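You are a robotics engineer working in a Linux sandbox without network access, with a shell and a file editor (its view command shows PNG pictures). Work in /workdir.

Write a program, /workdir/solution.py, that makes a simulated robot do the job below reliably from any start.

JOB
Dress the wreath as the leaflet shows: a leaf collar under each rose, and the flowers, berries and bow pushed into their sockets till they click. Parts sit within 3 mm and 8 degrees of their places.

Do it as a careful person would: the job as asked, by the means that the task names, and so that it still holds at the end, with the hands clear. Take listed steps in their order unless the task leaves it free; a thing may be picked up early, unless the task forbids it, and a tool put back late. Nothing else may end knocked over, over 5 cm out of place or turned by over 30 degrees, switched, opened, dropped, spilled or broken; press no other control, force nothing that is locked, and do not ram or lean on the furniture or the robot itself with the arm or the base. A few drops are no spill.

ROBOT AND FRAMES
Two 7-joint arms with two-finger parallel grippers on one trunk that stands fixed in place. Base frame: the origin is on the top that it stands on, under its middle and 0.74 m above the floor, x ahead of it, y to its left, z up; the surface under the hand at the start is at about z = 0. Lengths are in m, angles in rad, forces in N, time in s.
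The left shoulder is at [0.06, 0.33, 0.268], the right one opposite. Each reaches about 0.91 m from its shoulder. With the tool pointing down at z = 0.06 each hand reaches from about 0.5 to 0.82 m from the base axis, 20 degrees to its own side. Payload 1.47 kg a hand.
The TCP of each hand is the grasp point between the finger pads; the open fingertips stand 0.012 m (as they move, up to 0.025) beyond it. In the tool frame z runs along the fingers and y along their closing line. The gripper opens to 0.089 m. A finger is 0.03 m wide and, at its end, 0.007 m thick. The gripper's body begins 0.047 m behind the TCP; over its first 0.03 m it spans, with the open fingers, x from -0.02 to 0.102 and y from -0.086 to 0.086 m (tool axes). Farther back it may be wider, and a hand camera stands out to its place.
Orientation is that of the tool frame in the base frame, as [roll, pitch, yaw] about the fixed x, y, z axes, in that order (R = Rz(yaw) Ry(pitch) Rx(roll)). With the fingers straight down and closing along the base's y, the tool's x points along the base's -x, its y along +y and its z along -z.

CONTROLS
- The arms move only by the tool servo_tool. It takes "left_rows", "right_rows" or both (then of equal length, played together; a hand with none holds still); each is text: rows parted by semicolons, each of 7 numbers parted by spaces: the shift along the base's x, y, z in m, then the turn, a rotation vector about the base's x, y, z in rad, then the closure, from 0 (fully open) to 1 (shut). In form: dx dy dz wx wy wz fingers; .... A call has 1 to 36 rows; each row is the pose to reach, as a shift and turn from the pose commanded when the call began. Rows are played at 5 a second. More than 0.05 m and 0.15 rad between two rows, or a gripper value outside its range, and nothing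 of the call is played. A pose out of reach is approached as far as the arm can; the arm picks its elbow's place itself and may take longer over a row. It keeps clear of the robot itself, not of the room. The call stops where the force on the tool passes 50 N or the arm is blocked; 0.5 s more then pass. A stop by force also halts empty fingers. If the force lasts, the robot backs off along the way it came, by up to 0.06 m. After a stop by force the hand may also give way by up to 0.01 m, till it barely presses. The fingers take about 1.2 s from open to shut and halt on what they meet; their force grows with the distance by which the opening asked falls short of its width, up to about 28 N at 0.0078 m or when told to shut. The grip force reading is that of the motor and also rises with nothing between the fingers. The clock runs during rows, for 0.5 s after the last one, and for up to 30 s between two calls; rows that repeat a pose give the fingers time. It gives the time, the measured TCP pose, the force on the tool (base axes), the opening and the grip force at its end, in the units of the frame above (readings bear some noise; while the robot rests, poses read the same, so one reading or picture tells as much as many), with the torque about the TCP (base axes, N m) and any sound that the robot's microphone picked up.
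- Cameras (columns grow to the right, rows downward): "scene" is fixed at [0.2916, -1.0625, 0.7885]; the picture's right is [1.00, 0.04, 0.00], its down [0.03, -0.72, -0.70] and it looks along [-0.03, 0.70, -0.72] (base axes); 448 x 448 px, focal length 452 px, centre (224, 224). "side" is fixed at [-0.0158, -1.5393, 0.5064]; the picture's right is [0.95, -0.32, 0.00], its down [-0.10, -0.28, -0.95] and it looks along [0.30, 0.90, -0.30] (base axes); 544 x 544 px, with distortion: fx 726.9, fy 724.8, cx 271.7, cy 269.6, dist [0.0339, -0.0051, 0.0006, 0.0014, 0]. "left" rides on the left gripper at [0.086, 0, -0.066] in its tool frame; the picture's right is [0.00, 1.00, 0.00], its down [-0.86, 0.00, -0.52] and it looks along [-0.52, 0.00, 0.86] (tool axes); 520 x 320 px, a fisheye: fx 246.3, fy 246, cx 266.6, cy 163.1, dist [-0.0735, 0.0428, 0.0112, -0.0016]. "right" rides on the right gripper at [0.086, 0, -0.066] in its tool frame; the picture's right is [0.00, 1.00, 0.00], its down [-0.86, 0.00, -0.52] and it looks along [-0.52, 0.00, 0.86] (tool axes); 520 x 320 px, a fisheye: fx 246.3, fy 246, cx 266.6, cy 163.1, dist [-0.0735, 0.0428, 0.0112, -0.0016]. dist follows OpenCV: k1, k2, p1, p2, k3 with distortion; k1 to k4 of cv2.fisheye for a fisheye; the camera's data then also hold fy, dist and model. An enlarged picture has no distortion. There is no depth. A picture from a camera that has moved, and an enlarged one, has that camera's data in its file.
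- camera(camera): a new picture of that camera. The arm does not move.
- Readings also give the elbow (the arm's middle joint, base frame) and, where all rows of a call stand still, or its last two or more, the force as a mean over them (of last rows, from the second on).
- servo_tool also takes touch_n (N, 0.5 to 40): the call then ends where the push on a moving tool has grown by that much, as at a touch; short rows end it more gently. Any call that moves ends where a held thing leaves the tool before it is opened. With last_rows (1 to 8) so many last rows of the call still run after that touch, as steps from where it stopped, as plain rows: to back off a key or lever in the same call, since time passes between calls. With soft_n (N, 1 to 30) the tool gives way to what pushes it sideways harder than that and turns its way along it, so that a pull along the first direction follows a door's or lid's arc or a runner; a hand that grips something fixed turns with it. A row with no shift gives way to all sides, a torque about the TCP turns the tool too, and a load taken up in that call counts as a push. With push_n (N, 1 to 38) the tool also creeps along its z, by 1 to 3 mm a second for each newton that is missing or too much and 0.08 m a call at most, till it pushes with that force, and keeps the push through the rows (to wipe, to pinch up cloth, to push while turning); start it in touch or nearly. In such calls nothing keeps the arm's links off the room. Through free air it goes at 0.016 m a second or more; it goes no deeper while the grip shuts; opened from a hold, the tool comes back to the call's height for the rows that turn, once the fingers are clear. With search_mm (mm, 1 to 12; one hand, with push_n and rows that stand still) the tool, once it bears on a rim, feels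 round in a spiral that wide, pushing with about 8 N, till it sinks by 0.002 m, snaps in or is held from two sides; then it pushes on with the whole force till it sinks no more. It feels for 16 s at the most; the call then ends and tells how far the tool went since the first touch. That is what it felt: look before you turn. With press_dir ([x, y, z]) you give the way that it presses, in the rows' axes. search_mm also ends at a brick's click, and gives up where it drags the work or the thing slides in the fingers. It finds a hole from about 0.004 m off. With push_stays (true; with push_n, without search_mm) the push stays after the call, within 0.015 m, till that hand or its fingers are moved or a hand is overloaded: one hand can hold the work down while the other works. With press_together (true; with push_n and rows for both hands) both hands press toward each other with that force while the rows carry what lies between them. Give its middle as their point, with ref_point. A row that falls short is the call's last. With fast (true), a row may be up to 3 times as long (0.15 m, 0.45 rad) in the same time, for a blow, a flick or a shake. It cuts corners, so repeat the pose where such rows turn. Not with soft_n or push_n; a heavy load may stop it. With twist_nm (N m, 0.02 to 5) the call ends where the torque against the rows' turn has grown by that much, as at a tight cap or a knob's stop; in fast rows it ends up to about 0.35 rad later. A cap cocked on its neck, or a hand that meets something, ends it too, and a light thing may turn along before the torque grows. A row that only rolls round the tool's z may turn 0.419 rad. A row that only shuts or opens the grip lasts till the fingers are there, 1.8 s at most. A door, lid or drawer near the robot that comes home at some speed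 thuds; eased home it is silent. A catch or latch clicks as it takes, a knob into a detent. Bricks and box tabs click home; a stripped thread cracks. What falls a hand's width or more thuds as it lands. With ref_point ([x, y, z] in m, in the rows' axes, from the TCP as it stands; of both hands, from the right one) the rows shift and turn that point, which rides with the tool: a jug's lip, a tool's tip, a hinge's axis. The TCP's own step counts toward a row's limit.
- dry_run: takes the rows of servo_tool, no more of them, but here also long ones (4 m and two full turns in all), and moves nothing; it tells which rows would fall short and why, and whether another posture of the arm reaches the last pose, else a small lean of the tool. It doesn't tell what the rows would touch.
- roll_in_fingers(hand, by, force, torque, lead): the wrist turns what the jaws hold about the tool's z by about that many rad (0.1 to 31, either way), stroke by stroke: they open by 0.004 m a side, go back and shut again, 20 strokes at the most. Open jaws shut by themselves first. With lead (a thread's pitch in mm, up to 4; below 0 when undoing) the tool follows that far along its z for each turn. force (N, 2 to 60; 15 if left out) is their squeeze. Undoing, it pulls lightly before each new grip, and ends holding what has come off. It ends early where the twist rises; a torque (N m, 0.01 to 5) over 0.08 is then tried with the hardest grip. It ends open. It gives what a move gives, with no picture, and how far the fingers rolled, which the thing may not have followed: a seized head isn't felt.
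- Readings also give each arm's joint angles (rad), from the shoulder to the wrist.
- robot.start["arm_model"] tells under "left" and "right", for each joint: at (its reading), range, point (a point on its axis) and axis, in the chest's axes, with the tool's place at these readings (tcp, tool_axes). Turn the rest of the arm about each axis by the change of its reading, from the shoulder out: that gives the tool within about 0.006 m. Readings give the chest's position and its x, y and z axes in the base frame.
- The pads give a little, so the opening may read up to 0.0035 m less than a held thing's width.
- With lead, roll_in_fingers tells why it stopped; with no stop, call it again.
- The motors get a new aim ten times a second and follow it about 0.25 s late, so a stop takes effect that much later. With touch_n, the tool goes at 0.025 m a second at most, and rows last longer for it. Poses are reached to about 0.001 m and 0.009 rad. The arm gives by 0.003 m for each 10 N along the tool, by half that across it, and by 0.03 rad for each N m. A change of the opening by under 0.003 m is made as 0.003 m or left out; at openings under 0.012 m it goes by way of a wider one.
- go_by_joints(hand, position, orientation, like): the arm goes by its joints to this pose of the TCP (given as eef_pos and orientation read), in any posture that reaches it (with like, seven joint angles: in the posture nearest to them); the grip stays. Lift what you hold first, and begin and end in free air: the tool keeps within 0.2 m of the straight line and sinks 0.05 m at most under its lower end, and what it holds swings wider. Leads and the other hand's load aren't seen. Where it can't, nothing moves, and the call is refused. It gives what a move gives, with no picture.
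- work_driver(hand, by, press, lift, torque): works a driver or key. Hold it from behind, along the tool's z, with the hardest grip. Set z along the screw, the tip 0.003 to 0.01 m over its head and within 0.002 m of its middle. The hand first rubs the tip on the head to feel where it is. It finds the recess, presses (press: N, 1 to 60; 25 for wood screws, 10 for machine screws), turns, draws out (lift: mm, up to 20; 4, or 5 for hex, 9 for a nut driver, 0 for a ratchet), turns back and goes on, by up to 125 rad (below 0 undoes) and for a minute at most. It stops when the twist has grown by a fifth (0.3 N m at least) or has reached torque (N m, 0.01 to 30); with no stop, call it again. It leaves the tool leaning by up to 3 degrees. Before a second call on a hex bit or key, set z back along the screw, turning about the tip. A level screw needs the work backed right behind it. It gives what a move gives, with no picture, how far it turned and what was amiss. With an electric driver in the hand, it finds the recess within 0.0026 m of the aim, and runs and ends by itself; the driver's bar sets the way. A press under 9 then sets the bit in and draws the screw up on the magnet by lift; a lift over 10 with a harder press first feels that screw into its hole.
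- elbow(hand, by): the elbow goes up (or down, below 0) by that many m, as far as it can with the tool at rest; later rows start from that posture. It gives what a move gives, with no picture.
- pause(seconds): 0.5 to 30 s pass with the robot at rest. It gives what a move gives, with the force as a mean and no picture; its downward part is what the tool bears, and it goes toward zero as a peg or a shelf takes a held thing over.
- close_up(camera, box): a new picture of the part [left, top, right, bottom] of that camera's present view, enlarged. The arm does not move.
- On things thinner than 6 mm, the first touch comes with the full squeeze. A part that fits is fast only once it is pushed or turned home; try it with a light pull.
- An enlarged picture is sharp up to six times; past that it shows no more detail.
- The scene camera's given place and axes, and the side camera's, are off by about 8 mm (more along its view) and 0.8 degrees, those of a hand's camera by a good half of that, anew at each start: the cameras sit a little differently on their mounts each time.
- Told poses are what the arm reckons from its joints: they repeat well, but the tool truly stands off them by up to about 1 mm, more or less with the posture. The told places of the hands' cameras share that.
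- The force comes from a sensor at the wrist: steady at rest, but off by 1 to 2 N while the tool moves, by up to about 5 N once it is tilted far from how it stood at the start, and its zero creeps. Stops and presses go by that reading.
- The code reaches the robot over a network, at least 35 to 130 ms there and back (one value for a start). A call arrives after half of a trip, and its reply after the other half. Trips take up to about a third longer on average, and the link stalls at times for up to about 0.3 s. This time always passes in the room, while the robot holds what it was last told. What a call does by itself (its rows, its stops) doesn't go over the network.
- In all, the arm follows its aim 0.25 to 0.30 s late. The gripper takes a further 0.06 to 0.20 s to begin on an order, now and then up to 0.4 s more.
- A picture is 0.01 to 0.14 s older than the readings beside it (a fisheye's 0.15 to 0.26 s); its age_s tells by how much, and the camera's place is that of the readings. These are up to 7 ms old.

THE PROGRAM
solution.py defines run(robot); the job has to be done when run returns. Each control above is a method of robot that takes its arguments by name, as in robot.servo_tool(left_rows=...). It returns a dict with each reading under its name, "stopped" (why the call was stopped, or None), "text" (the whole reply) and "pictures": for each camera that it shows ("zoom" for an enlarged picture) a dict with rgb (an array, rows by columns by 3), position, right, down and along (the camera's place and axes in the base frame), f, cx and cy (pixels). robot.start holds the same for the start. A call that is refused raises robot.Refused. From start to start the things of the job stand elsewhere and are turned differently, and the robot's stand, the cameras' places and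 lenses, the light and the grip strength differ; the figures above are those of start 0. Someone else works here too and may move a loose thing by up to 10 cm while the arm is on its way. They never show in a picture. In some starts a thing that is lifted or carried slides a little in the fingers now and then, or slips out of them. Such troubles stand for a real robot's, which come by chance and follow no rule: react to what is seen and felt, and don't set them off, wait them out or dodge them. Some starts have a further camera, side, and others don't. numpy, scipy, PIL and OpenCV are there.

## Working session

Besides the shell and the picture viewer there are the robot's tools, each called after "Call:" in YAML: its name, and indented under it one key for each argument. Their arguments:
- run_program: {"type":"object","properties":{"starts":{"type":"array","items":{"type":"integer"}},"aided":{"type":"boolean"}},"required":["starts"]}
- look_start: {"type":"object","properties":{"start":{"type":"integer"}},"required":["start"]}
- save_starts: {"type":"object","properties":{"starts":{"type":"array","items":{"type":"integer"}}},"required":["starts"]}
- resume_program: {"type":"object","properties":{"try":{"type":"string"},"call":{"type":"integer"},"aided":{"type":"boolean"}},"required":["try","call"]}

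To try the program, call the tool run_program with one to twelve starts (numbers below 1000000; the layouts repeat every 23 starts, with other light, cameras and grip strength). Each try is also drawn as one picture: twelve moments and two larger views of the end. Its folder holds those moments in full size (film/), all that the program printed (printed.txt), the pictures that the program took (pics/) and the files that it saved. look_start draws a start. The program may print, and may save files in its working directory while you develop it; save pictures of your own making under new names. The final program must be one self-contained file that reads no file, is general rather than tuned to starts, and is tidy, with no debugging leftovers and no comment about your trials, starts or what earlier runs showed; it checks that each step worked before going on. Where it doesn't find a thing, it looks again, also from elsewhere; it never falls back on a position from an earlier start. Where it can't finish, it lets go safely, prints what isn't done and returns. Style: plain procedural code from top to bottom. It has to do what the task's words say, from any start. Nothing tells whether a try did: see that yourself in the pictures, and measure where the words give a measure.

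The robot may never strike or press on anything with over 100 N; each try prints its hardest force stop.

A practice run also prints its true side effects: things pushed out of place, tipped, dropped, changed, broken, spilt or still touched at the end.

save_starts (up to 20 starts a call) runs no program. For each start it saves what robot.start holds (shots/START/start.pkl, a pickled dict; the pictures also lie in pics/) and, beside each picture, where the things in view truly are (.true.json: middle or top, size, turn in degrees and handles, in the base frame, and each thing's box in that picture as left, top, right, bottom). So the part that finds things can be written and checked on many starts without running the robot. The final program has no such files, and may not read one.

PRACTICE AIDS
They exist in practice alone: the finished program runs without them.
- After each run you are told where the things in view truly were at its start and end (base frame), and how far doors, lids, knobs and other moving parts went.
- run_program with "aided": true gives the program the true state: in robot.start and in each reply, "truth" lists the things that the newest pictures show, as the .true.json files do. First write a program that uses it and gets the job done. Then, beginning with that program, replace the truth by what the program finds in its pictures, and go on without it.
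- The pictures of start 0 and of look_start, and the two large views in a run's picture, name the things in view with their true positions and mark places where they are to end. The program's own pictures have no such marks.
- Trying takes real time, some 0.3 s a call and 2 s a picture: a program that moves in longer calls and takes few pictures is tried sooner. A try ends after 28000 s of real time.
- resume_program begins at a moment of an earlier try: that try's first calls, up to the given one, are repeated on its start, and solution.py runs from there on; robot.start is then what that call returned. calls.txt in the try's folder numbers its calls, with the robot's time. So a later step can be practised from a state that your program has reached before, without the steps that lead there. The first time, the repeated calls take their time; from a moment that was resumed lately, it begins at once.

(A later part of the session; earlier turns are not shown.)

```bash
cd /workdir && ls && wc -l main.py old_main7.py && diff main.py old_main7.py; cat mk.sh; cat devtail.py
```

```text
__pycache__
bowcrop.py
cal0.py
cal_left.npy
cal_right.npy
caldata.py
colstat.py
cream.py
data
devtail.py
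dv.py
e1.py
e2.py
e3.py
e_pause.py
ed.py
exp_drop.py
lg.sh
lib.py
main.py
mk.sh
mont.py
old_main1.py
old_main2.py
old_main3.py
old_main4.py
old_main5.py
old_main6.py
old_main7.py
pics
pics.py
r1.txt
r2.txt
runs
see.py
shots
solution.py
start0
su.py
t_38.py
t_c10.py
t_cream.py
t_cream2.py
t_cream3.py
t_d2.py
t_d3.py
t_d4.py
t_drop.py
t_end.py
t_ev.py
t_fing.py
t_fit.py
t_fs2.py
t_ik.py
t_ins.py
t_land.py
t_lay.py
t_lda.py
t_leaf.py
t_look.py
t_moss.py
t_off.py
t_plan.py
t_reg.py
t_rel.py
t_ring.py
t_route.py
t_serve.py
t_serve2.py
t_serve3.py
t_shape.py
t_spot.py
t_st.py
t_stem.py
t_up.py
t_when.py
tab.py
v
x.py
x_j.py
x_room.py
  1426 main.py
  1424 old_main7.py
  2850 total
104a105
> STEM_WIDTH = 0.005
128,129d128
< # Where a flat part that lies upside down is gripped: the height, the width there, and in how many directions.
< UPTURNED = {"bow": (0.005, 0.005, 24), "collar": (0.0035, 0.078, 10)}
379c378
<     tilts = (0.3, 0.6, 2.8) if kind == "collar" else (0.5, 0.95, 1.45, 1.9, 2.4)
---
>     tilts = (0.3, 0.6) if kind == "collar" else (0.5, 0.95, 1.45, 1.9, 2.4)
623c622
<     world["opening"][hand] = min(opening, OPEN)
---
>     world["opening"][hand] = opening
1025,1030c1024,1028
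< def corner_grasps(part):
<     """Ways to take an upturned bow by its stem, or a collar by two leaves' tips, with a corner of the fingers."""
<     height, width, ways_round = UPTURNED[part["kind"]]
<     middle, options = part["point"] + (height - MIDDLE[part["kind"]]) * part["axes"][:, 2], []
<     for spin, askew in itertools.product(circle(ways_round), circle(36) - np.pi):
<         tool = part["axes"] @ facing(spin + np.pi / 2, askew)
---
> def stem_grasps(part):
>     """Ways to take an upturned bow by its stem, with a corner of the fingers and short of its ribbons."""
>     stem, options = part["point"] + (0.005 - MIDDLE["bow"]) * part["axes"][:, 2], []
>     for spin, askew in itertools.product(circle(24), circle(36) - np.pi):
>         tool = part["axes"] @ facing(spin, askew)
1033,1035c1031,1033
<             inset = 0.008 / (abs(across) + along)
<             corner = np.sign(across) * (0.015 - inset), 0, fingertip(width) - inset
<             options.append((effort(tool, askew, False), middle - tool @ corner, tool))
---
>             inset = 0.009 / (abs(across) + along)
>             corner = np.sign(across) * (0.015 - inset), 0, fingertip(STEM_WIDTH) - inset
>             options.append((effort(tool, askew, False), stem - tool @ corner, tool))
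1042c1040
<     grip(hand, max(width, width_of(hand)) + 0.011)
---
>     grip(hand, min(max(width, width_of(hand)) + 0.011, OPEN))
1075,1076c1073,1074
<     if part["kind"] in UPTURNED and part["axes"][2, 2] < 0.5:
<         width, options = UPTURNED[part["kind"]][1], corner_grasps(part)
---
>     if part["kind"] == "bow" and part["axes"][2, 2] < 0.5:
>         width, options = STEM_WIDTH, stem_grasps(part)
1079c1077
<     if part["kind"] not in UPTURNED:
---
>     if part["kind"] not in ("bow", "collar"):
1111c1109
<     boxes = boxes_for(max(WIDTH[held["kind"]], width_of(hand)))
---
>     boxes = boxes_for(WIDTH[held["kind"]])
#!/bin/bash
# usage: mk.sh [experiment.py]
cd /workdir; cat main.py devtail.py $1 > solution.py; python -c "import ast;ast.parse(open('solution.py').read())"


# ---- development logging (not part of the final program)
import pickle as _pickle, time as _time
_plain_call, _plain_run, _count = call, run, [0]
_CAP = [4200]
world["laid"] = 0


class _TimeUp(Exception):
    pass


def run(robot):
    try:
        _plain_run(robot)
        _inspect(robot)
    except _TimeUp:
        print("left over at the dev cap", [job for step in STEPS for job in open_jobs(step)])


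def call(name, **arguments):
    _count[0] += 1
    if world["now"]["clock"] > _CAP[0]:
        raise _TimeUp()
    reply = _plain_call(name, **arguments)
    import traceback
    who = ">".join(f.name for f in traceback.extract_stack()[-9:-1] if f.filename.endswith("solution.py") and f.name not in ("run", "follow"))
    now = world["now"]
    with open("log.txt", "a") as f:
        short = {k: (np.round(v, 3).tolist() if isinstance(v, list) else v if len(str(v)) < 70 else "%d rows, last %s" % (v.count(";") + 1, v.split(";")[-1])) for k, v in arguments.items()}
        f.write("#%d %.1f %s %s %s\n" % (_count[0], now["clock"], who, name, short))
        if name == "dry_run":
            if "every row" not in reply["text"]:
                f.write("    " + reply["text"][:400].replace("\n", " | ") + "\n")
        elif name not in ("camera", "close_up", "pause"):
            for hand in ("left", "right"):
                if hand + "_rows" in arguments or arguments.get("hand") == hand:
                    f.write("    %s pos %s rpy %s F %s T %s w %s q %s\n" % (hand, now[hand + "_eef_pos"], now[hand + "_orientation"], now[hand + "_ft_force"], now[hand + "_wrist_torque"], now[hand + "_grip_width"], now[hand + "_joint angles"]))
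            for line in reply["text"].split("\n"):
                if not line.startswith(("left_", "right_", "clock", "chest", "stops so far", "left joints", "right joints")):
                    f.write("    | " + line[:300] + "\n")
    if "leant" in reply["text"] or "blocked" in reply["text"] or "passed its limit" in reply["text"]:
        print("   !!! call", _count[0], who, [l[:150] for l in reply["text"].split("\n") if "leant" in l or "stopped" in l])
    return reply


_plain_print = print


def print(*a):
    if str(a[0]).startswith(("Not done", "The wreath", "left over", "   !!!")):
        _plain_print("#%d" % _count[0], *a)
    with open("out.txt", "a") as f:
        _plain_print("#%d" % _count[0], *a, file=f)
    with open("log.txt", "a") as f:
        _plain_print("  >>>", *a, file=f)


_plain_look, _plain_fit_stem, _plain_set_up = look, fit_stem, set_up


def _small(cams):
    return [c | {"tints": c["tints"].astype(np.float16)} for c in cams]


def look(*a):
    w = {k: v for k, v in world.items() if k not in ("robot", "now", "lens")}
    w["now"] = {k: v for k, v in world["now"].items() if k != "pictures"}
    w["lens"] = {h: c | {"tints": np.zeros(c["tints"].shape[:2] + (0,))} for h, c in world["lens"].items()}
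    _pickle.dump(w, open("ck_%d.pkl" % _count[0], "wb"))
    return _plain_look(*a)


def fit_stem(held, cams, width):
    part = _plain_fit_stem(held, cams, width)
    _pickle.dump((held, _small(cams), part, width), open("stem_%d.pkl" % _count[0], "wb"))
    return part


def resume_from(path):
    def run(robot):
        world.update(_pickle.load(open("/workdir/runs/" + path, "rb")), robot=robot)
        world["now"].update(robot.start)
        _count[0] = int(path.split("_")[-1][:-4])
        dress()
        for hand in OTHER:
            travel(hand, *parking(hand))
        print("left over", [job for step in STEPS for job in open_jobs(step)])
        _inspect(robot)
    return run


def _inspect(robot):
    """Aided runs only: the true pose of every fitted part against its socket."""
    if "truth" not in robot.start:
        return
    seen = {}
    if travel("right", kit([0, 0, 0.25]) - 0.07 * facing(0)[:, 0], facing(0)):
        call("pause", seconds=0.5)
        snap("right", kit([0, 0, 0.04]), 0.19)
        for socket in range(14):
            snap("right", kit(SOCKETS[socket]), 0.03)
            for t in world["now"].get("truth") or []:
                seen[t["name"], tuple(t["centre"])] = t
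    travel("right", *parking("right"))
    _pickle.dump((seen, world["origin"], world["axes"]), open("inspect.pkl", "wb"))
```

```bash
cd /workdir && cp main.py old_main8_rimgrip.py && cp old_main7.py main.py && sed -n 1,480p main.py
```

```text
"""Dresses the wreath as its leaflet shows.

The hand cameras are calibrated on the wreath's sockets. Each part is then found by its colour, its outline is
fitted in pictures from several sides, and it is picked up. Collars are slipped over their sockets. For the other
parts the left camera first measures the stem in the right hand; then it is pushed into its socket till it clicks.
A part that lies the wrong way up is laid down, turned a good way, and picked up again.

A pose is a point and a matrix whose columns are the thing's axes. A part's z runs from its stem to its head.
"""
import heapq
import itertools

import cv2
import numpy as np
from scipy.optimize import least_squares
from scipy.spatial.distance import cdist
from scipy.spatial.transform import Rotation

UP = np.array([0.0, 0.0, 1.0])
MM = 0.001
OPEN = 0.0888
world = {}


# ---------------------------------------------------------------- geometry

def unit(v):
    return np.asarray(v, float) / np.linalg.norm(v)


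def turn(v):
    return cv2.Rodrigues(np.asarray(v, float))[0]


def turn_between(a, b):
    return Rotation.from_matrix(b @ a.T).as_rotvec()


def heading(angle):
    return np.array([np.cos(angle), np.sin(angle), 0.0])


def bearing(v):
    return np.arctan2(v[1], v[0])


def circle(n):
    return np.arange(n) * 2 * np.pi / n


def apart(a, b):
    return np.linalg.norm((np.asarray(a) - b)[..., :2], axis=-1)


def swing(a, b):
    """The shortest rotation that takes direction a to direction b."""
    axis = np.cross(a, b)
    if np.linalg.norm(axis) < 1e-9:
        return np.eye(3) if a @ b > 0 else turn(np.pi * unit(np.cross(a, [0.6, 0.8, 0.1])))
    return turn(unit(axis) * np.arctan2(np.linalg.norm(axis), a @ b))


def facing(angle, lean=0.0):
    """Tool axes with the camera's side toward the bearing and the fingers down, leaning toward that side."""
    return turn(UP * angle) @ np.diag([1.0, -1.0, -1.0]) @ turn([0, lean, 0])


def lean_of(axes):
    return np.arccos(np.clip(-axes[2, 2], -1, 1))


def lathe(*profile):
    """Points on a round body, from pairs of radius and height in millimetres."""
    return np.array([r * heading(a) + h * UP for r, h in profile for a in circle(20)]) * MM


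def slab(*corners):
    """Points of a body that is symmetric in y, in millimetres."""
    return np.array([(x, side * y, z) for x, y, z in corners for side in (1, -1)]) * MM


def ribbons(angle, *line):
    return [("head", slab(p, q, np.add(p, (0, 0, 0.6))) @ turn(UP * a).T)
            for a in (angle, -angle) for p, q in zip(line, line[1:])]


# ---------------------------------------------------------------- the kit

# What the leaflet shows in each socket, going round from the teal patch.
LAYOUT = ["bow", "mum", "purple", "berry", "pink", "mum", "cream",
          "berry", "cream", "mum", "pink", "berry", "purple", "mum"]
ROSES = ("cream", "pink", "purple")
STEPS = [("collar",), ROSES, ("berry", "mum", "bow")]

# The board with its fittings and the room's corner, from the table under the wreath's middle.
SOCKET_TOP, SEAT, BOARD_TOP = 0.046, 0.031, 0.009
SOCKETS = np.array([0.13 * heading(np.pi + a) + SOCKET_TOP * UP
                    for a in np.r_[0, np.linspace(0.5838, 2 * np.pi - 0.5838, 13)]])
HOLDERS = np.array([(140, 170), (-140, 170), (140, -170), (-140, -170), (135, -250), (135, -335), (135, -420),
                    (50, -245), (50, -330), (50, -415), (-35, -240), (-35, -320), (-35, -400), (-115, -310)]) * MM
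BOARD = np.array([0.175, 0.46])
CORNER = np.array([0.40, 0.68, 0])

# Each part as convex pieces, from the tip of its stem. A collar's dark hole stands in for a stem.
STEM_WIDTH = 0.005
STEM = [("stem", lathe((1.4, 0), (2.5, 2), (2.5, 15)))]
CALYX = [("stem", lathe((7.5, 15), (9.5, 20)))]
ROSE = STEM + CALYX + [("head", lathe((16, 20), (20.5, 25), (26.3, 35), (19, 42), (4, 46)))]
SHAPES = {
    "cream": ROSE, "pink": ROSE, "purple": ROSE,
    "mum": STEM + CALYX + [("head", lathe((17, 20), (20, 25), (16.5, 33), (13, 36), (4, 39)))],
    "berry": STEM + [("stem", lathe((7.5, 15), (11.5, 20.5))),
                     ("head", lathe((15.5, 20.5), (18.4, 26), (14, 36), (3, 43)))],
    "collar": [("stem", lathe((6, 0))), ("head", lathe((12, 0), (12, 14)))]
    + [("head", slab((12, 4, 2), (21.5, 11.5, 3.5), (31.5, 7, 3.5), (39, 0, 3.5)) @ turn(UP * a).T)
       for a in circle(10)] + [("stem", lathe((6, 14)))],
    "bow": STEM + [("head", slab((-7.5, 7, 18), (7.5, 7, 18), (-7.5, 7, 36), (7.5, 7, 36)))]
    + ribbons(1.61, (5.5, 5, 28.5), (37.5, 15.5, 36.5), (44, 17, 33), (46.5, 17.5, 26), (44.5, 17, 20.5),
              (34.5, 14, 17), (5, 5, 27))
    + ribbons(0.5, (7.5, 3.5, 25), (26, 7, 18), (46, 9.5, 20.5)),
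}
# The height of a part's middle, its width in the fingers, how far the fingertips may go past its middle,
# and the area of its outline.
MIDDLE = dict.fromkeys(ROSES, 0.034) | {"mum": 0.027, "berry": 0.027, "collar": 0.010, "bow": 0.031}
WIDTH = dict.fromkeys(ROSES, 0.049) | {"mum": 0.040, "berry": 0.039, "collar": 0.024, "bow": 0.018}
DEPTHS = dict.fromkeys(ROSES + ("mum", "berry"), (0.010, 0.007, 0.004)) | {"collar": (0.004,), "bow": (0.005,)}
ALIKE = {"pink": ("berry", "purple"), "purple": ("pink",), "berry": ("pink",), "mum": ("berry", "cream")}
AREA = dict.fromkeys(ROSES, 15.5e-4) | {"mum": 8.7e-4, "berry": 8e-4, "collar": 24e-4, "bow": 15e-4}


def kit(points):
    """From the board's frame to the base frame."""
    return np.asarray(points) @ world["axes"].T + world["origin"]


def in_kit(points):
    return (np.asarray(points) - world["origin"]) @ world["axes"]


def floor(points, margin=0.002):
    return BOARD_TOP * (abs(in_kit(points)[..., :2]) < BOARD + margin).all(-1)


def corners(part):
    points = np.vstack([piece for _, piece in SHAPES[part["kind"]]])
    return (points - MIDDLE[part["kind"]] * UP) @ part["axes"].T + part["point"]


def seated(kind, socket):
    """The part as it is to sit; the bow's tails point outward."""
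    point = kit(SOCKETS[socket] + (SEAT - SOCKET_TOP + MIDDLE[kind] - 0.001 * (kind == "collar")) * UP)
    return {"kind": kind, "point": point, "axes": world["axes"] @ turn(UP * bearing(SOCKETS[socket])), "socket": socket}


# ---------------------------------------------------------------- pictures

def call(name, **arguments):
    """Calls the robot, keeps its readings, and notes where a part leaves the fingers."""
    reply = getattr(world["robot"], name)(**arguments)
    world["now"].update(reply)
    for hand, held in world["held"].items():
        if held and (f"({hand} hand): the held thing left" in reply["text"] or width_of(hand) < 0.001):
            print("   lost the", held["kind"], pose(hand)[0].round(3))
            world["held"][hand], world["fallen"] = None, (held["kind"], pose(hand)[0])
    return reply


def holds(hand):
    return world["held"][hand] is not None


def width_of(hand):
    return world["now"][hand + "_grip_width"]


def pose(hand):
    now = world["now"]
    axes = Rotation.from_euler("xyz", now[hand + "_orientation"]).as_matrix()
    return now[hand + "_eef_pos"] - world["offset"][hand], axes


def tints(rgb):
    """Green over red, blue over green and brightness, as logarithms and relative to the wooden board."""
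    f = np.log(blur(rgb.astype(np.float32), 0.6) + 8)
    f = np.dstack([f[..., 1] - f[..., 0], f[..., 2] - f[..., 1], f.mean(2)])
    wood = f[(abs(f[..., 0] + 0.2) < 0.2) & (abs(f[..., 1] + 0.35) < 0.25) & (f[..., 2] > 4.2)]
    if len(wood) < 500:
        return f - np.float32([-0.19, -0.36, 5.0])
    return f - np.float32([np.percentile(wood[:, i], q) for i, q in enumerate((50, 35, 50))])


def camera(picture):
    cam = {"position": np.array(picture["position"]),
           "axes": np.stack([picture["right"], picture["down"], picture["along"]], 1),
           "f": np.array([picture["f"], picture.get("fy", picture["f"])]),
           "centre": np.array([picture["cx"], picture["cy"]]) - 0.5, "tints": tints(picture["rgb"])}
    if picture.get("model") == "fisheye":
        cam["fisheye"] = [*picture["dist"][::-1], 1]
    return cam


def remounted(cam, mount):
    return cam | {"position": cam["position"] + cam["axes"] @ mount[:3], "axes": cam["axes"] @ turn(mount[3:6])}


def seen_from(cam, point, axes):
    return cam | {"position": (cam["position"] - point) @ axes, "axes": axes.T @ cam["axes"]}


def project(cam, points):
    c = (np.asarray(points) - cam["position"]) @ cam["axes"]
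    if "fisheye" in cam:
        r = np.hypot(c[..., 0], c[..., 1]) + 1e-12
        angle = np.arctan2(r, c[..., 2])
        scale = angle * np.polyval(cam["fisheye"], angle ** 2) / r
    else:
        scale = 1 / np.maximum(c[..., 2], 1e-3)
    return c[..., :2] * scale[..., None] * cam["f"] + cam["centre"]


def snap(hand, point=None, radius=None):
    """A picture from a hand's camera: its whole view, or enlarged round a point."""
    call("pause", seconds=0.5)
    if point is None:
        picture = call("camera", camera=hand)["pictures"][hand]
    else:
        lens, (tcp, axes) = world["lens"][hand], pose(hand)
        local, size = (point - tcp) @ axes, np.array(lens["tints"].shape[1::-1])
        half = min(radius / np.linalg.norm(local - lens["position"]) * lens["f"][0], size[1] / 2)
        middle = np.clip(project(lens, local), half, size - half)
        box = [int(round(v)) for v in (*(middle - half), *(middle + half))]
        picture = call("close_up", camera=hand, box=box)["pictures"]["zoom"]
    cam = remounted(camera(picture), world["mount"][hand])
    return cam | {"position": cam["position"] - world["offset"][hand]}


def plane(centre, half, res, axes=np.eye(3)):
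    u, v = (np.arange(-int(h / res), int(h / res) + 1) * res for h in np.broadcast_to(half, 2))
    return centre + u[None, :, None] * axes[:, 0] + v[:, None, None] * axes[:, 1]


def patch(cam, points):
    """The tints at a grid of points; what the picture does not show comes out black."""
    uv = project(cam, points).astype(np.float32)
    return cv2.remap(cam["tints"], uv[..., 0], uv[..., 1], cv2.INTER_LINEAR, borderValue=(0.2, 0.5, -3))


def blur(image, sigma):
    return cv2.GaussianBlur(image, (0, 0), sigma)


def ramp(x, width):
    return np.clip(0.5 + x / width, 0, 1)


def colours(tint, res):
    """How well each pixel matches each kind of part, a stem, and bare wood."""
    a, b, light = cv2.split(tint)
    lit = ramp(light + 1.9, 0.3)
    c = {"purple": ramp(b - 0.45, 0.15) * ramp(b + 1.35 * a, 0.2) * ramp(0.05 - a, 0.1),
         "pink": ramp(-a - 0.25, 0.1) * ramp(b + 0.25 * a - 0.17, 0.06) * ramp(-b - 1.35 * a, 0.2),
         "berry": ramp(-a - 0.6, 0.2) * ramp(0.17 - 0.25 * a - b, 0.06) * ramp(b + 0.25, 0.2),
         "mum": ramp(0.25 * light - b - 0.3, 0.12) * ramp(0.05 - a, 0.1),
         "bow": ramp(a - 0.27, 0.15) * ramp(b + 0.15 * a, 0.1) * lit,
         "collar": ramp(a - 0.17, 0.1) * ramp(0.1 - 0.3 * a - b, 0.1) * lit,
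         "stem": ramp(a - 0.1, 0.1) * ramp(0.35 - b, 0.1) * ramp(-0.5 - light, 0.3) * ramp(0.75 - a, 0.1)}
    plain = ramp(light + 1.5, 0.3) * np.clip(1 - sum(c.values()), 0, 1)

    beige = plain * ramp(0.17 - a + 0.2 * light, 0.06)

    def above_surroundings(x):
        x = np.uint8(np.clip(128 + 400 * x * beige, 0, 255))
        return (np.float32(x) - cv2.medianBlur(x, min(int(0.055 / res), 100) * 2 + 1)) / 400

    # Cream is only a little paler than wood, so its petals' edges count too. What is merely greyer is left open.
    box = np.ones((int(0.0035 / res) * 2 + 1,) * 2, np.uint8)
    pale, grey = above_surroundings(a + 0.1 * b - 0.2 * light), above_surroundings(0.7 * a + b - 0.36 * light)
    smooth = blur(light * beige, 0.0015 / res) / (blur(beige, 0.0015 / res) + 1e-6)
    petals = cv2.erode(blur(abs(light - smooth) * beige, 0.0015 / res), box)
    c["cream"] = beige * ramp(pale + 3 * np.minimum(petals, 0.03) - 0.065, 0.05)
    c["grey"] = beige * ramp(grey - 0.05, 0.05)

    # A stem in shadow shows no green, but it is thin and dark.
    thin = ramp(cv2.morphologyEx(light, cv2.MORPH_BLACKHAT, box) - 0.45, 0.3)
    thin *= ramp(a + 0.1, 0.1) * ramp(-1 - light, 0.3)
    c["stem"] = np.maximum(c["stem"], 0.7 * thin)
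    c["ground"] = plain * (1 - thin)
    return c


def allow_for_wreath(c, tint, cam, grid):
    """Corrects the colours at a grid of points for the wreath's own green and teal, and for the parts fitted to it."""
    rays = grid - cam["position"]
    slopes = rays[..., :2] / np.minimum(rays[..., 2:], -1e-6)

    def meets(point, radius):
        offset = cam["position"][:2] + slopes * (point[2] - cam["position"][2]) - point[:2]
        return offset[..., 0] ** 2 + offset[..., 1] ** 2 < radius ** 2

    top, foot = kit(SEAT * UP), kit(BOARD_TOP * UP)
    ring = (meets(top, 0.165) | meets(foot, 0.162)) & ~(meets(top, 0.093) & meets(foot, 0.097))
    teal = sum(meets(kit([x, 0, SEAT]), 0.021) for x in (-0.116, -0.13, -0.144)) > 0
    green = np.maximum(c["stem"], c["collar"])
    c["collar"] = np.where(ring, green * ramp(tint[..., 0] - world["moss"] - 0.14, 0.1), c["collar"])
    c["ground"] = np.where(ring, np.maximum(c["ground"], green), c["ground"])
    c["stem"] = np.where(ring, c["ground"], c["stem"])
    c["bow"] = c["bow"] * ~teal
    for part in world["done"]:
        if part["kind"] == "collar":
            c["collar"] = np.where(meets(part["point"] - 0.006 * UP, 0.04), c["ground"] / 2, c["collar"])
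        else:
            covered = sum(meets(part["point"] + z * UP, WIDTH[part["kind"]] / 2 + 0.004) for z in (-0.012, 0.002)) > 0
            for kind in (part["kind"], *ALIKE.get(part["kind"], ())):
                c[kind] = c[kind] * ~covered


# ---------------------------------------------------------------- fitting a part's outline

def view(cam, kind, point, res, is_held=False):
    """A small pinhole view of the point, with the evidence for and against a part's head and its stem."""
    axes = swing(cam["axes"][:, 2], unit(point - cam["position"])) @ cam["axes"]
    grid = plane(point, {"bow": 0.07, "collar": 0.06}.get(kind, 0.05), res, axes)
    tint = patch(cam, grid)
    c = colours(tint, res)
    if not is_held:
        allow_for_wreath(c, tint, cam, grid)
    head, stem, ground = c[kind], c["stem"] * (1 - c[kind]), np.maximum(c["ground"] - c[kind], 0)
    if kind == "cream":
        ground *= 1 - c["grey"]
    for_head, for_stem = head - ground - 0.5 * stem, 3 * (stem - ground - head)
    if kind == "collar":
        hole = cv2.morphologyEx(tint[..., 2], cv2.MORPH_BLACKHAT, np.ones((int(0.009 / res) * 2 + 1,) * 2))
        for_head, for_stem = head - ground, 1 + 4 * np.clip(hole - 0.3, -0.3, 0.5)
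    return {"position": cam["position"], "axes": axes, "f": np.linalg.norm(point - cam["position"]) / res,
            "centre": np.array(head.shape) // 2, "tints": tint, "head": for_head * res ** 2,
            "stem": for_stem * res ** 2, "is_held": is_held}


def match(kind, views, point, axes):
    """How well the part at this pose fills its outline in the views: about 1 for a good match."""
    names, pieces = zip(*SHAPES[kind])
    points = corners({"kind": kind, "point": point, "axes": axes})
    cuts = np.cumsum([len(piece) for piece in pieces])[:-1]
    total = 0
    for v in views:
        outlines = list(zip(names, np.split(np.rint(project(v, points) * 16).astype(np.int32), cuts)))
        if (v["position"] - point) @ axes[:, 2] < 0:
            outlines.reverse()
        labels = np.zeros(v["head"].shape, np.uint8)
        for name, outline in outlines:
            cv2.fillConvexPoly(labels, cv2.convexHull(outline), 1 if name == "head" else 2, shift=4)
        total += v["head"][labels == 1].sum() + v["stem"][labels == 2].sum()
    sunk = 0 if views[0]["is_held"] else (floor(points, -0.003) - points[:, 2]).max()
    return total / len(views) / AREA[kind] - 50 * max(0, sunk - 0.003)


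def climb(kind, views, point, axes, step, least, freedoms=6):
    """Improves a pose by ever smaller shifts, and turns about the part's middle and about its tip."""
    best = match(kind, views, point, axes)
    while step >= least:
        before = best
        for move in np.eye(6)[:freedoms]:
            for pivot in (0, MIDDLE[kind]) if move[3:5].any() else (0,):
                for d in (step * move, -step * move):
                    turned = axes @ turn(d[3:] / 0.025)
                    shifted = point + d[:3] + pivot * (turned[:, 2] - axes[:, 2])
                    score = match(kind, views, shifted, turned)
                    if score > best:
                        best, point, axes = score, shifted, turned
                        break
        if best == before:
            step /= 2
    return best, point, axes


def fit(kind, cams, point):
    """The pose of a part near the point, whichever way it lies."""
    tilts = (0.3, 0.6) if kind == "collar" else (0.5, 0.95, 1.45, 1.9, 2.4)
    leans = [np.eye(3), turn([np.pi, 0, 0])] + [turn(heading(a) * tilt) for tilt in tilts for a in circle(10)]
    spins = {"bow": circle(12), "collar": circle(3) / 10}.get(kind, [0])
    freedoms, views = 5 + (len(spins) > 1), [view(cam, kind, point, MM) for cam in cams]
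    fits = []
    for lean, spin in itertools.product(leans, spins):
        axes = lean @ turn(UP * spin)
        gap = corners({"kind": kind, "point": point, "axes": axes})[:, 2].min() - floor(point)
        fits.append(max(((match(kind, views, p, axes), p, axes) for p in (point, point - gap * UP)), key=lambda f: f[0]))
    for keep, step, least, free in ((52, 0.004, 0.004, 3), (6, 0.004, 0.001, freedoms)):
        fits = [climb(kind, views, p, axes, step, least, free) for _, p, axes in sorted(fits, key=lambda f: -f[0])[:keep]]
    _, point, axes = max(fits, key=lambda f: f[0])
    views = [view(cam, kind, point, 0.5 * MM) for cam in cams]
    score, point, axes = climb(kind, views, point, axes, 0.001, 0.0001, freedoms)
    return {"kind": kind, "point": point, "axes": axes, "score": score}


def spot(cams, centre, half):
    """The places near the centre where the pictures agree on a loose part's colour, on the table or the wreath."""
    res, heads, found = 0.0015, ROSES + ("mum", "berry", "bow"), []
    levels = [(0.034, heads, False), (0.012, ("collar",), False)]
    if apart(centre, world["origin"]) < 0.17 + np.max(half):
        levels += [(0.06, heads, True), (0.04, ("collar",), True)]
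    for height, kinds, is_on_wreath in levels:
        is_wide = is_on_wreath and np.max(half) > 0.2
        grid = plane(np.r_[(world["origin"] if is_wide else centre)[:2], height], 0.22 if is_wide else half, res)
        inner = (abs(apart(grid, world["origin"]) - 0.13) < 0.05) | (not is_on_wreath)
        maps = []
        for cam in cams:
            rays, tint = cam["position"] - grid, patch(cam, grid)
            steep = ramp(rays[..., 2] / np.linalg.norm(rays, axis=2) - 0.6, 0.15).astype(np.float32)
            c = colours(tint, res)
            allow_for_wreath(c, tint, cam, grid)
            maps.append({name: np.float32(m * steep) for name, m in c.items()})
        for kind in kinds:
            sigma = (0.3 if kind in ("bow", "collar") else 0.2) * np.sqrt(AREA[kind]) / res
            known = sum(np.maximum(m[kind], m["ground"]) for m in maps)
            vote = blur(sum(m[kind] for m in maps), sigma) / (blur(known, sigma) + 0.5)
            least = {"cream": 0.42, "collar": 0.45}.get(kind, 0.3)
            peaks = (vote == cv2.dilate(vote, np.ones((25, 25), np.uint8))) & (vote > least) & inner
            peaks[[0, -1]] = peaks[:, [0, -1]] = False
            found += [{"kind": kind, "point": p, "axes": np.eye(3), "score": v} for p, v in zip(grid[peaks], vote[peaks])]
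    found = sorted(filter(is_loose, found), key=lambda part: -part["score"])
    return [part for i, part in enumerate(found)
            if all(other["kind"] != part["kind"] or apart(other["point"], part["point"]) > 0.025 for other in found[:i])]


def is_loose(part):
    """False for what is printed on the leaflet, belongs to the robot, or lies in the wreath or a part fitted to it."""
    if not open_jobs([part["kind"]]):
        return False
    point, (foot, axes) = part["point"], world["leaflet"]
    across, behind = (point - foot) @ axes[:, 0], (point - foot) @ np.cross(UP, axes[:, 0])
    if behind > 0 and abs(across) < 0.21 + 0.6 * behind:
        return False
    if min(apart(point, shoulder(hand)) for hand in OTHER) < 0.085:
        return False
    if abs(apart(point, world["origin"]) - 0.129) < 0.026 and point[2] < SEAT + 0.005:
        return False
    return all(np.linalg.norm(point - done["point"]) > (0.008 if done["kind"] == "collar" else 0.025)
               for done in world["done"])


# ---------------------------------------------------------------- the arms and the room round them

OTHER = {"left": "right", "right": "left"}
BALL = 0.057
CRUISE = 0.085
STRIDES = np.array([0.9, 0.9, 0.9, 1.2, 1.2, 1.2, 3.2])


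def shoulder(hand):
    return np.add(world["arms"][hand]["point"][0], world["now"]["chest position"])


def chain(hand, joints):
    """The tool's pose, and each joint's axis and pivot, at these joint angles."""
    arm = world["arms"][hand]
    rotation, shift, spindles, pivots = np.eye(3), np.array(world["now"]["chest position"]), [], []
    for axis, point, angle in zip(np.array(arm["axis"]), np.array(arm["point"]), joints - arm["at"]):
        spindles.append(rotation @ axis)
        pivots.append(rotation @ point + shift)
        rotation = rotation @ turn(axis * angle)
        shift = pivots[-1] - rotation @ point
    return rotation @ arm["tcp"] + shift, rotation @ np.transpose(arm["tool_axes"]), np.array(spindles), np.array(pivots)


def posture(hand, point, axes):
    """Joint angles for a pose with the elbow upright, or None if it is out of reach."""
    outward = bearing(point - 0.3 * axes[:, 2] - shoulder(hand))
    roll, sense = outward - bearing((swing(axes[:, 2], -UP) @ axes)[:, 0]), world["arms"][hand]["axis"][0][2]
    joints = np.array([outward * sense, 0, 0, 1.9, 0, 1.0, roll * sense])
    for _ in range(40):
        tcp, tool, spindles, pivots = chain(hand, joints)
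        error = np.r_[point - tcp, 0.3 * turn_between(tool, axes)]
        if np.linalg.norm(error) < 2e-4:
            joints[6] = (joints[6] + np.pi) % (2 * np.pi) - np.pi
            low, high = np.transpose(world["arms"][hand]["range"])
            return joints if (joints > low + 0.1).all() and (joints < high - 0.1).all() and joints[3] > 0.6 else None
        jacobian = np.vstack([np.cross(spindles, tcp - pivots).T, 0.3 * spindles.T]) * [1, 1, 0, 1, 1, 1, 1]
        step = jacobian.T @ np.linalg.solve(jacobian @ jacobian.T + 1e-4 * np.eye(6), error)
        joints += step * min(1, 0.5 / abs(step).max())
    return None
```

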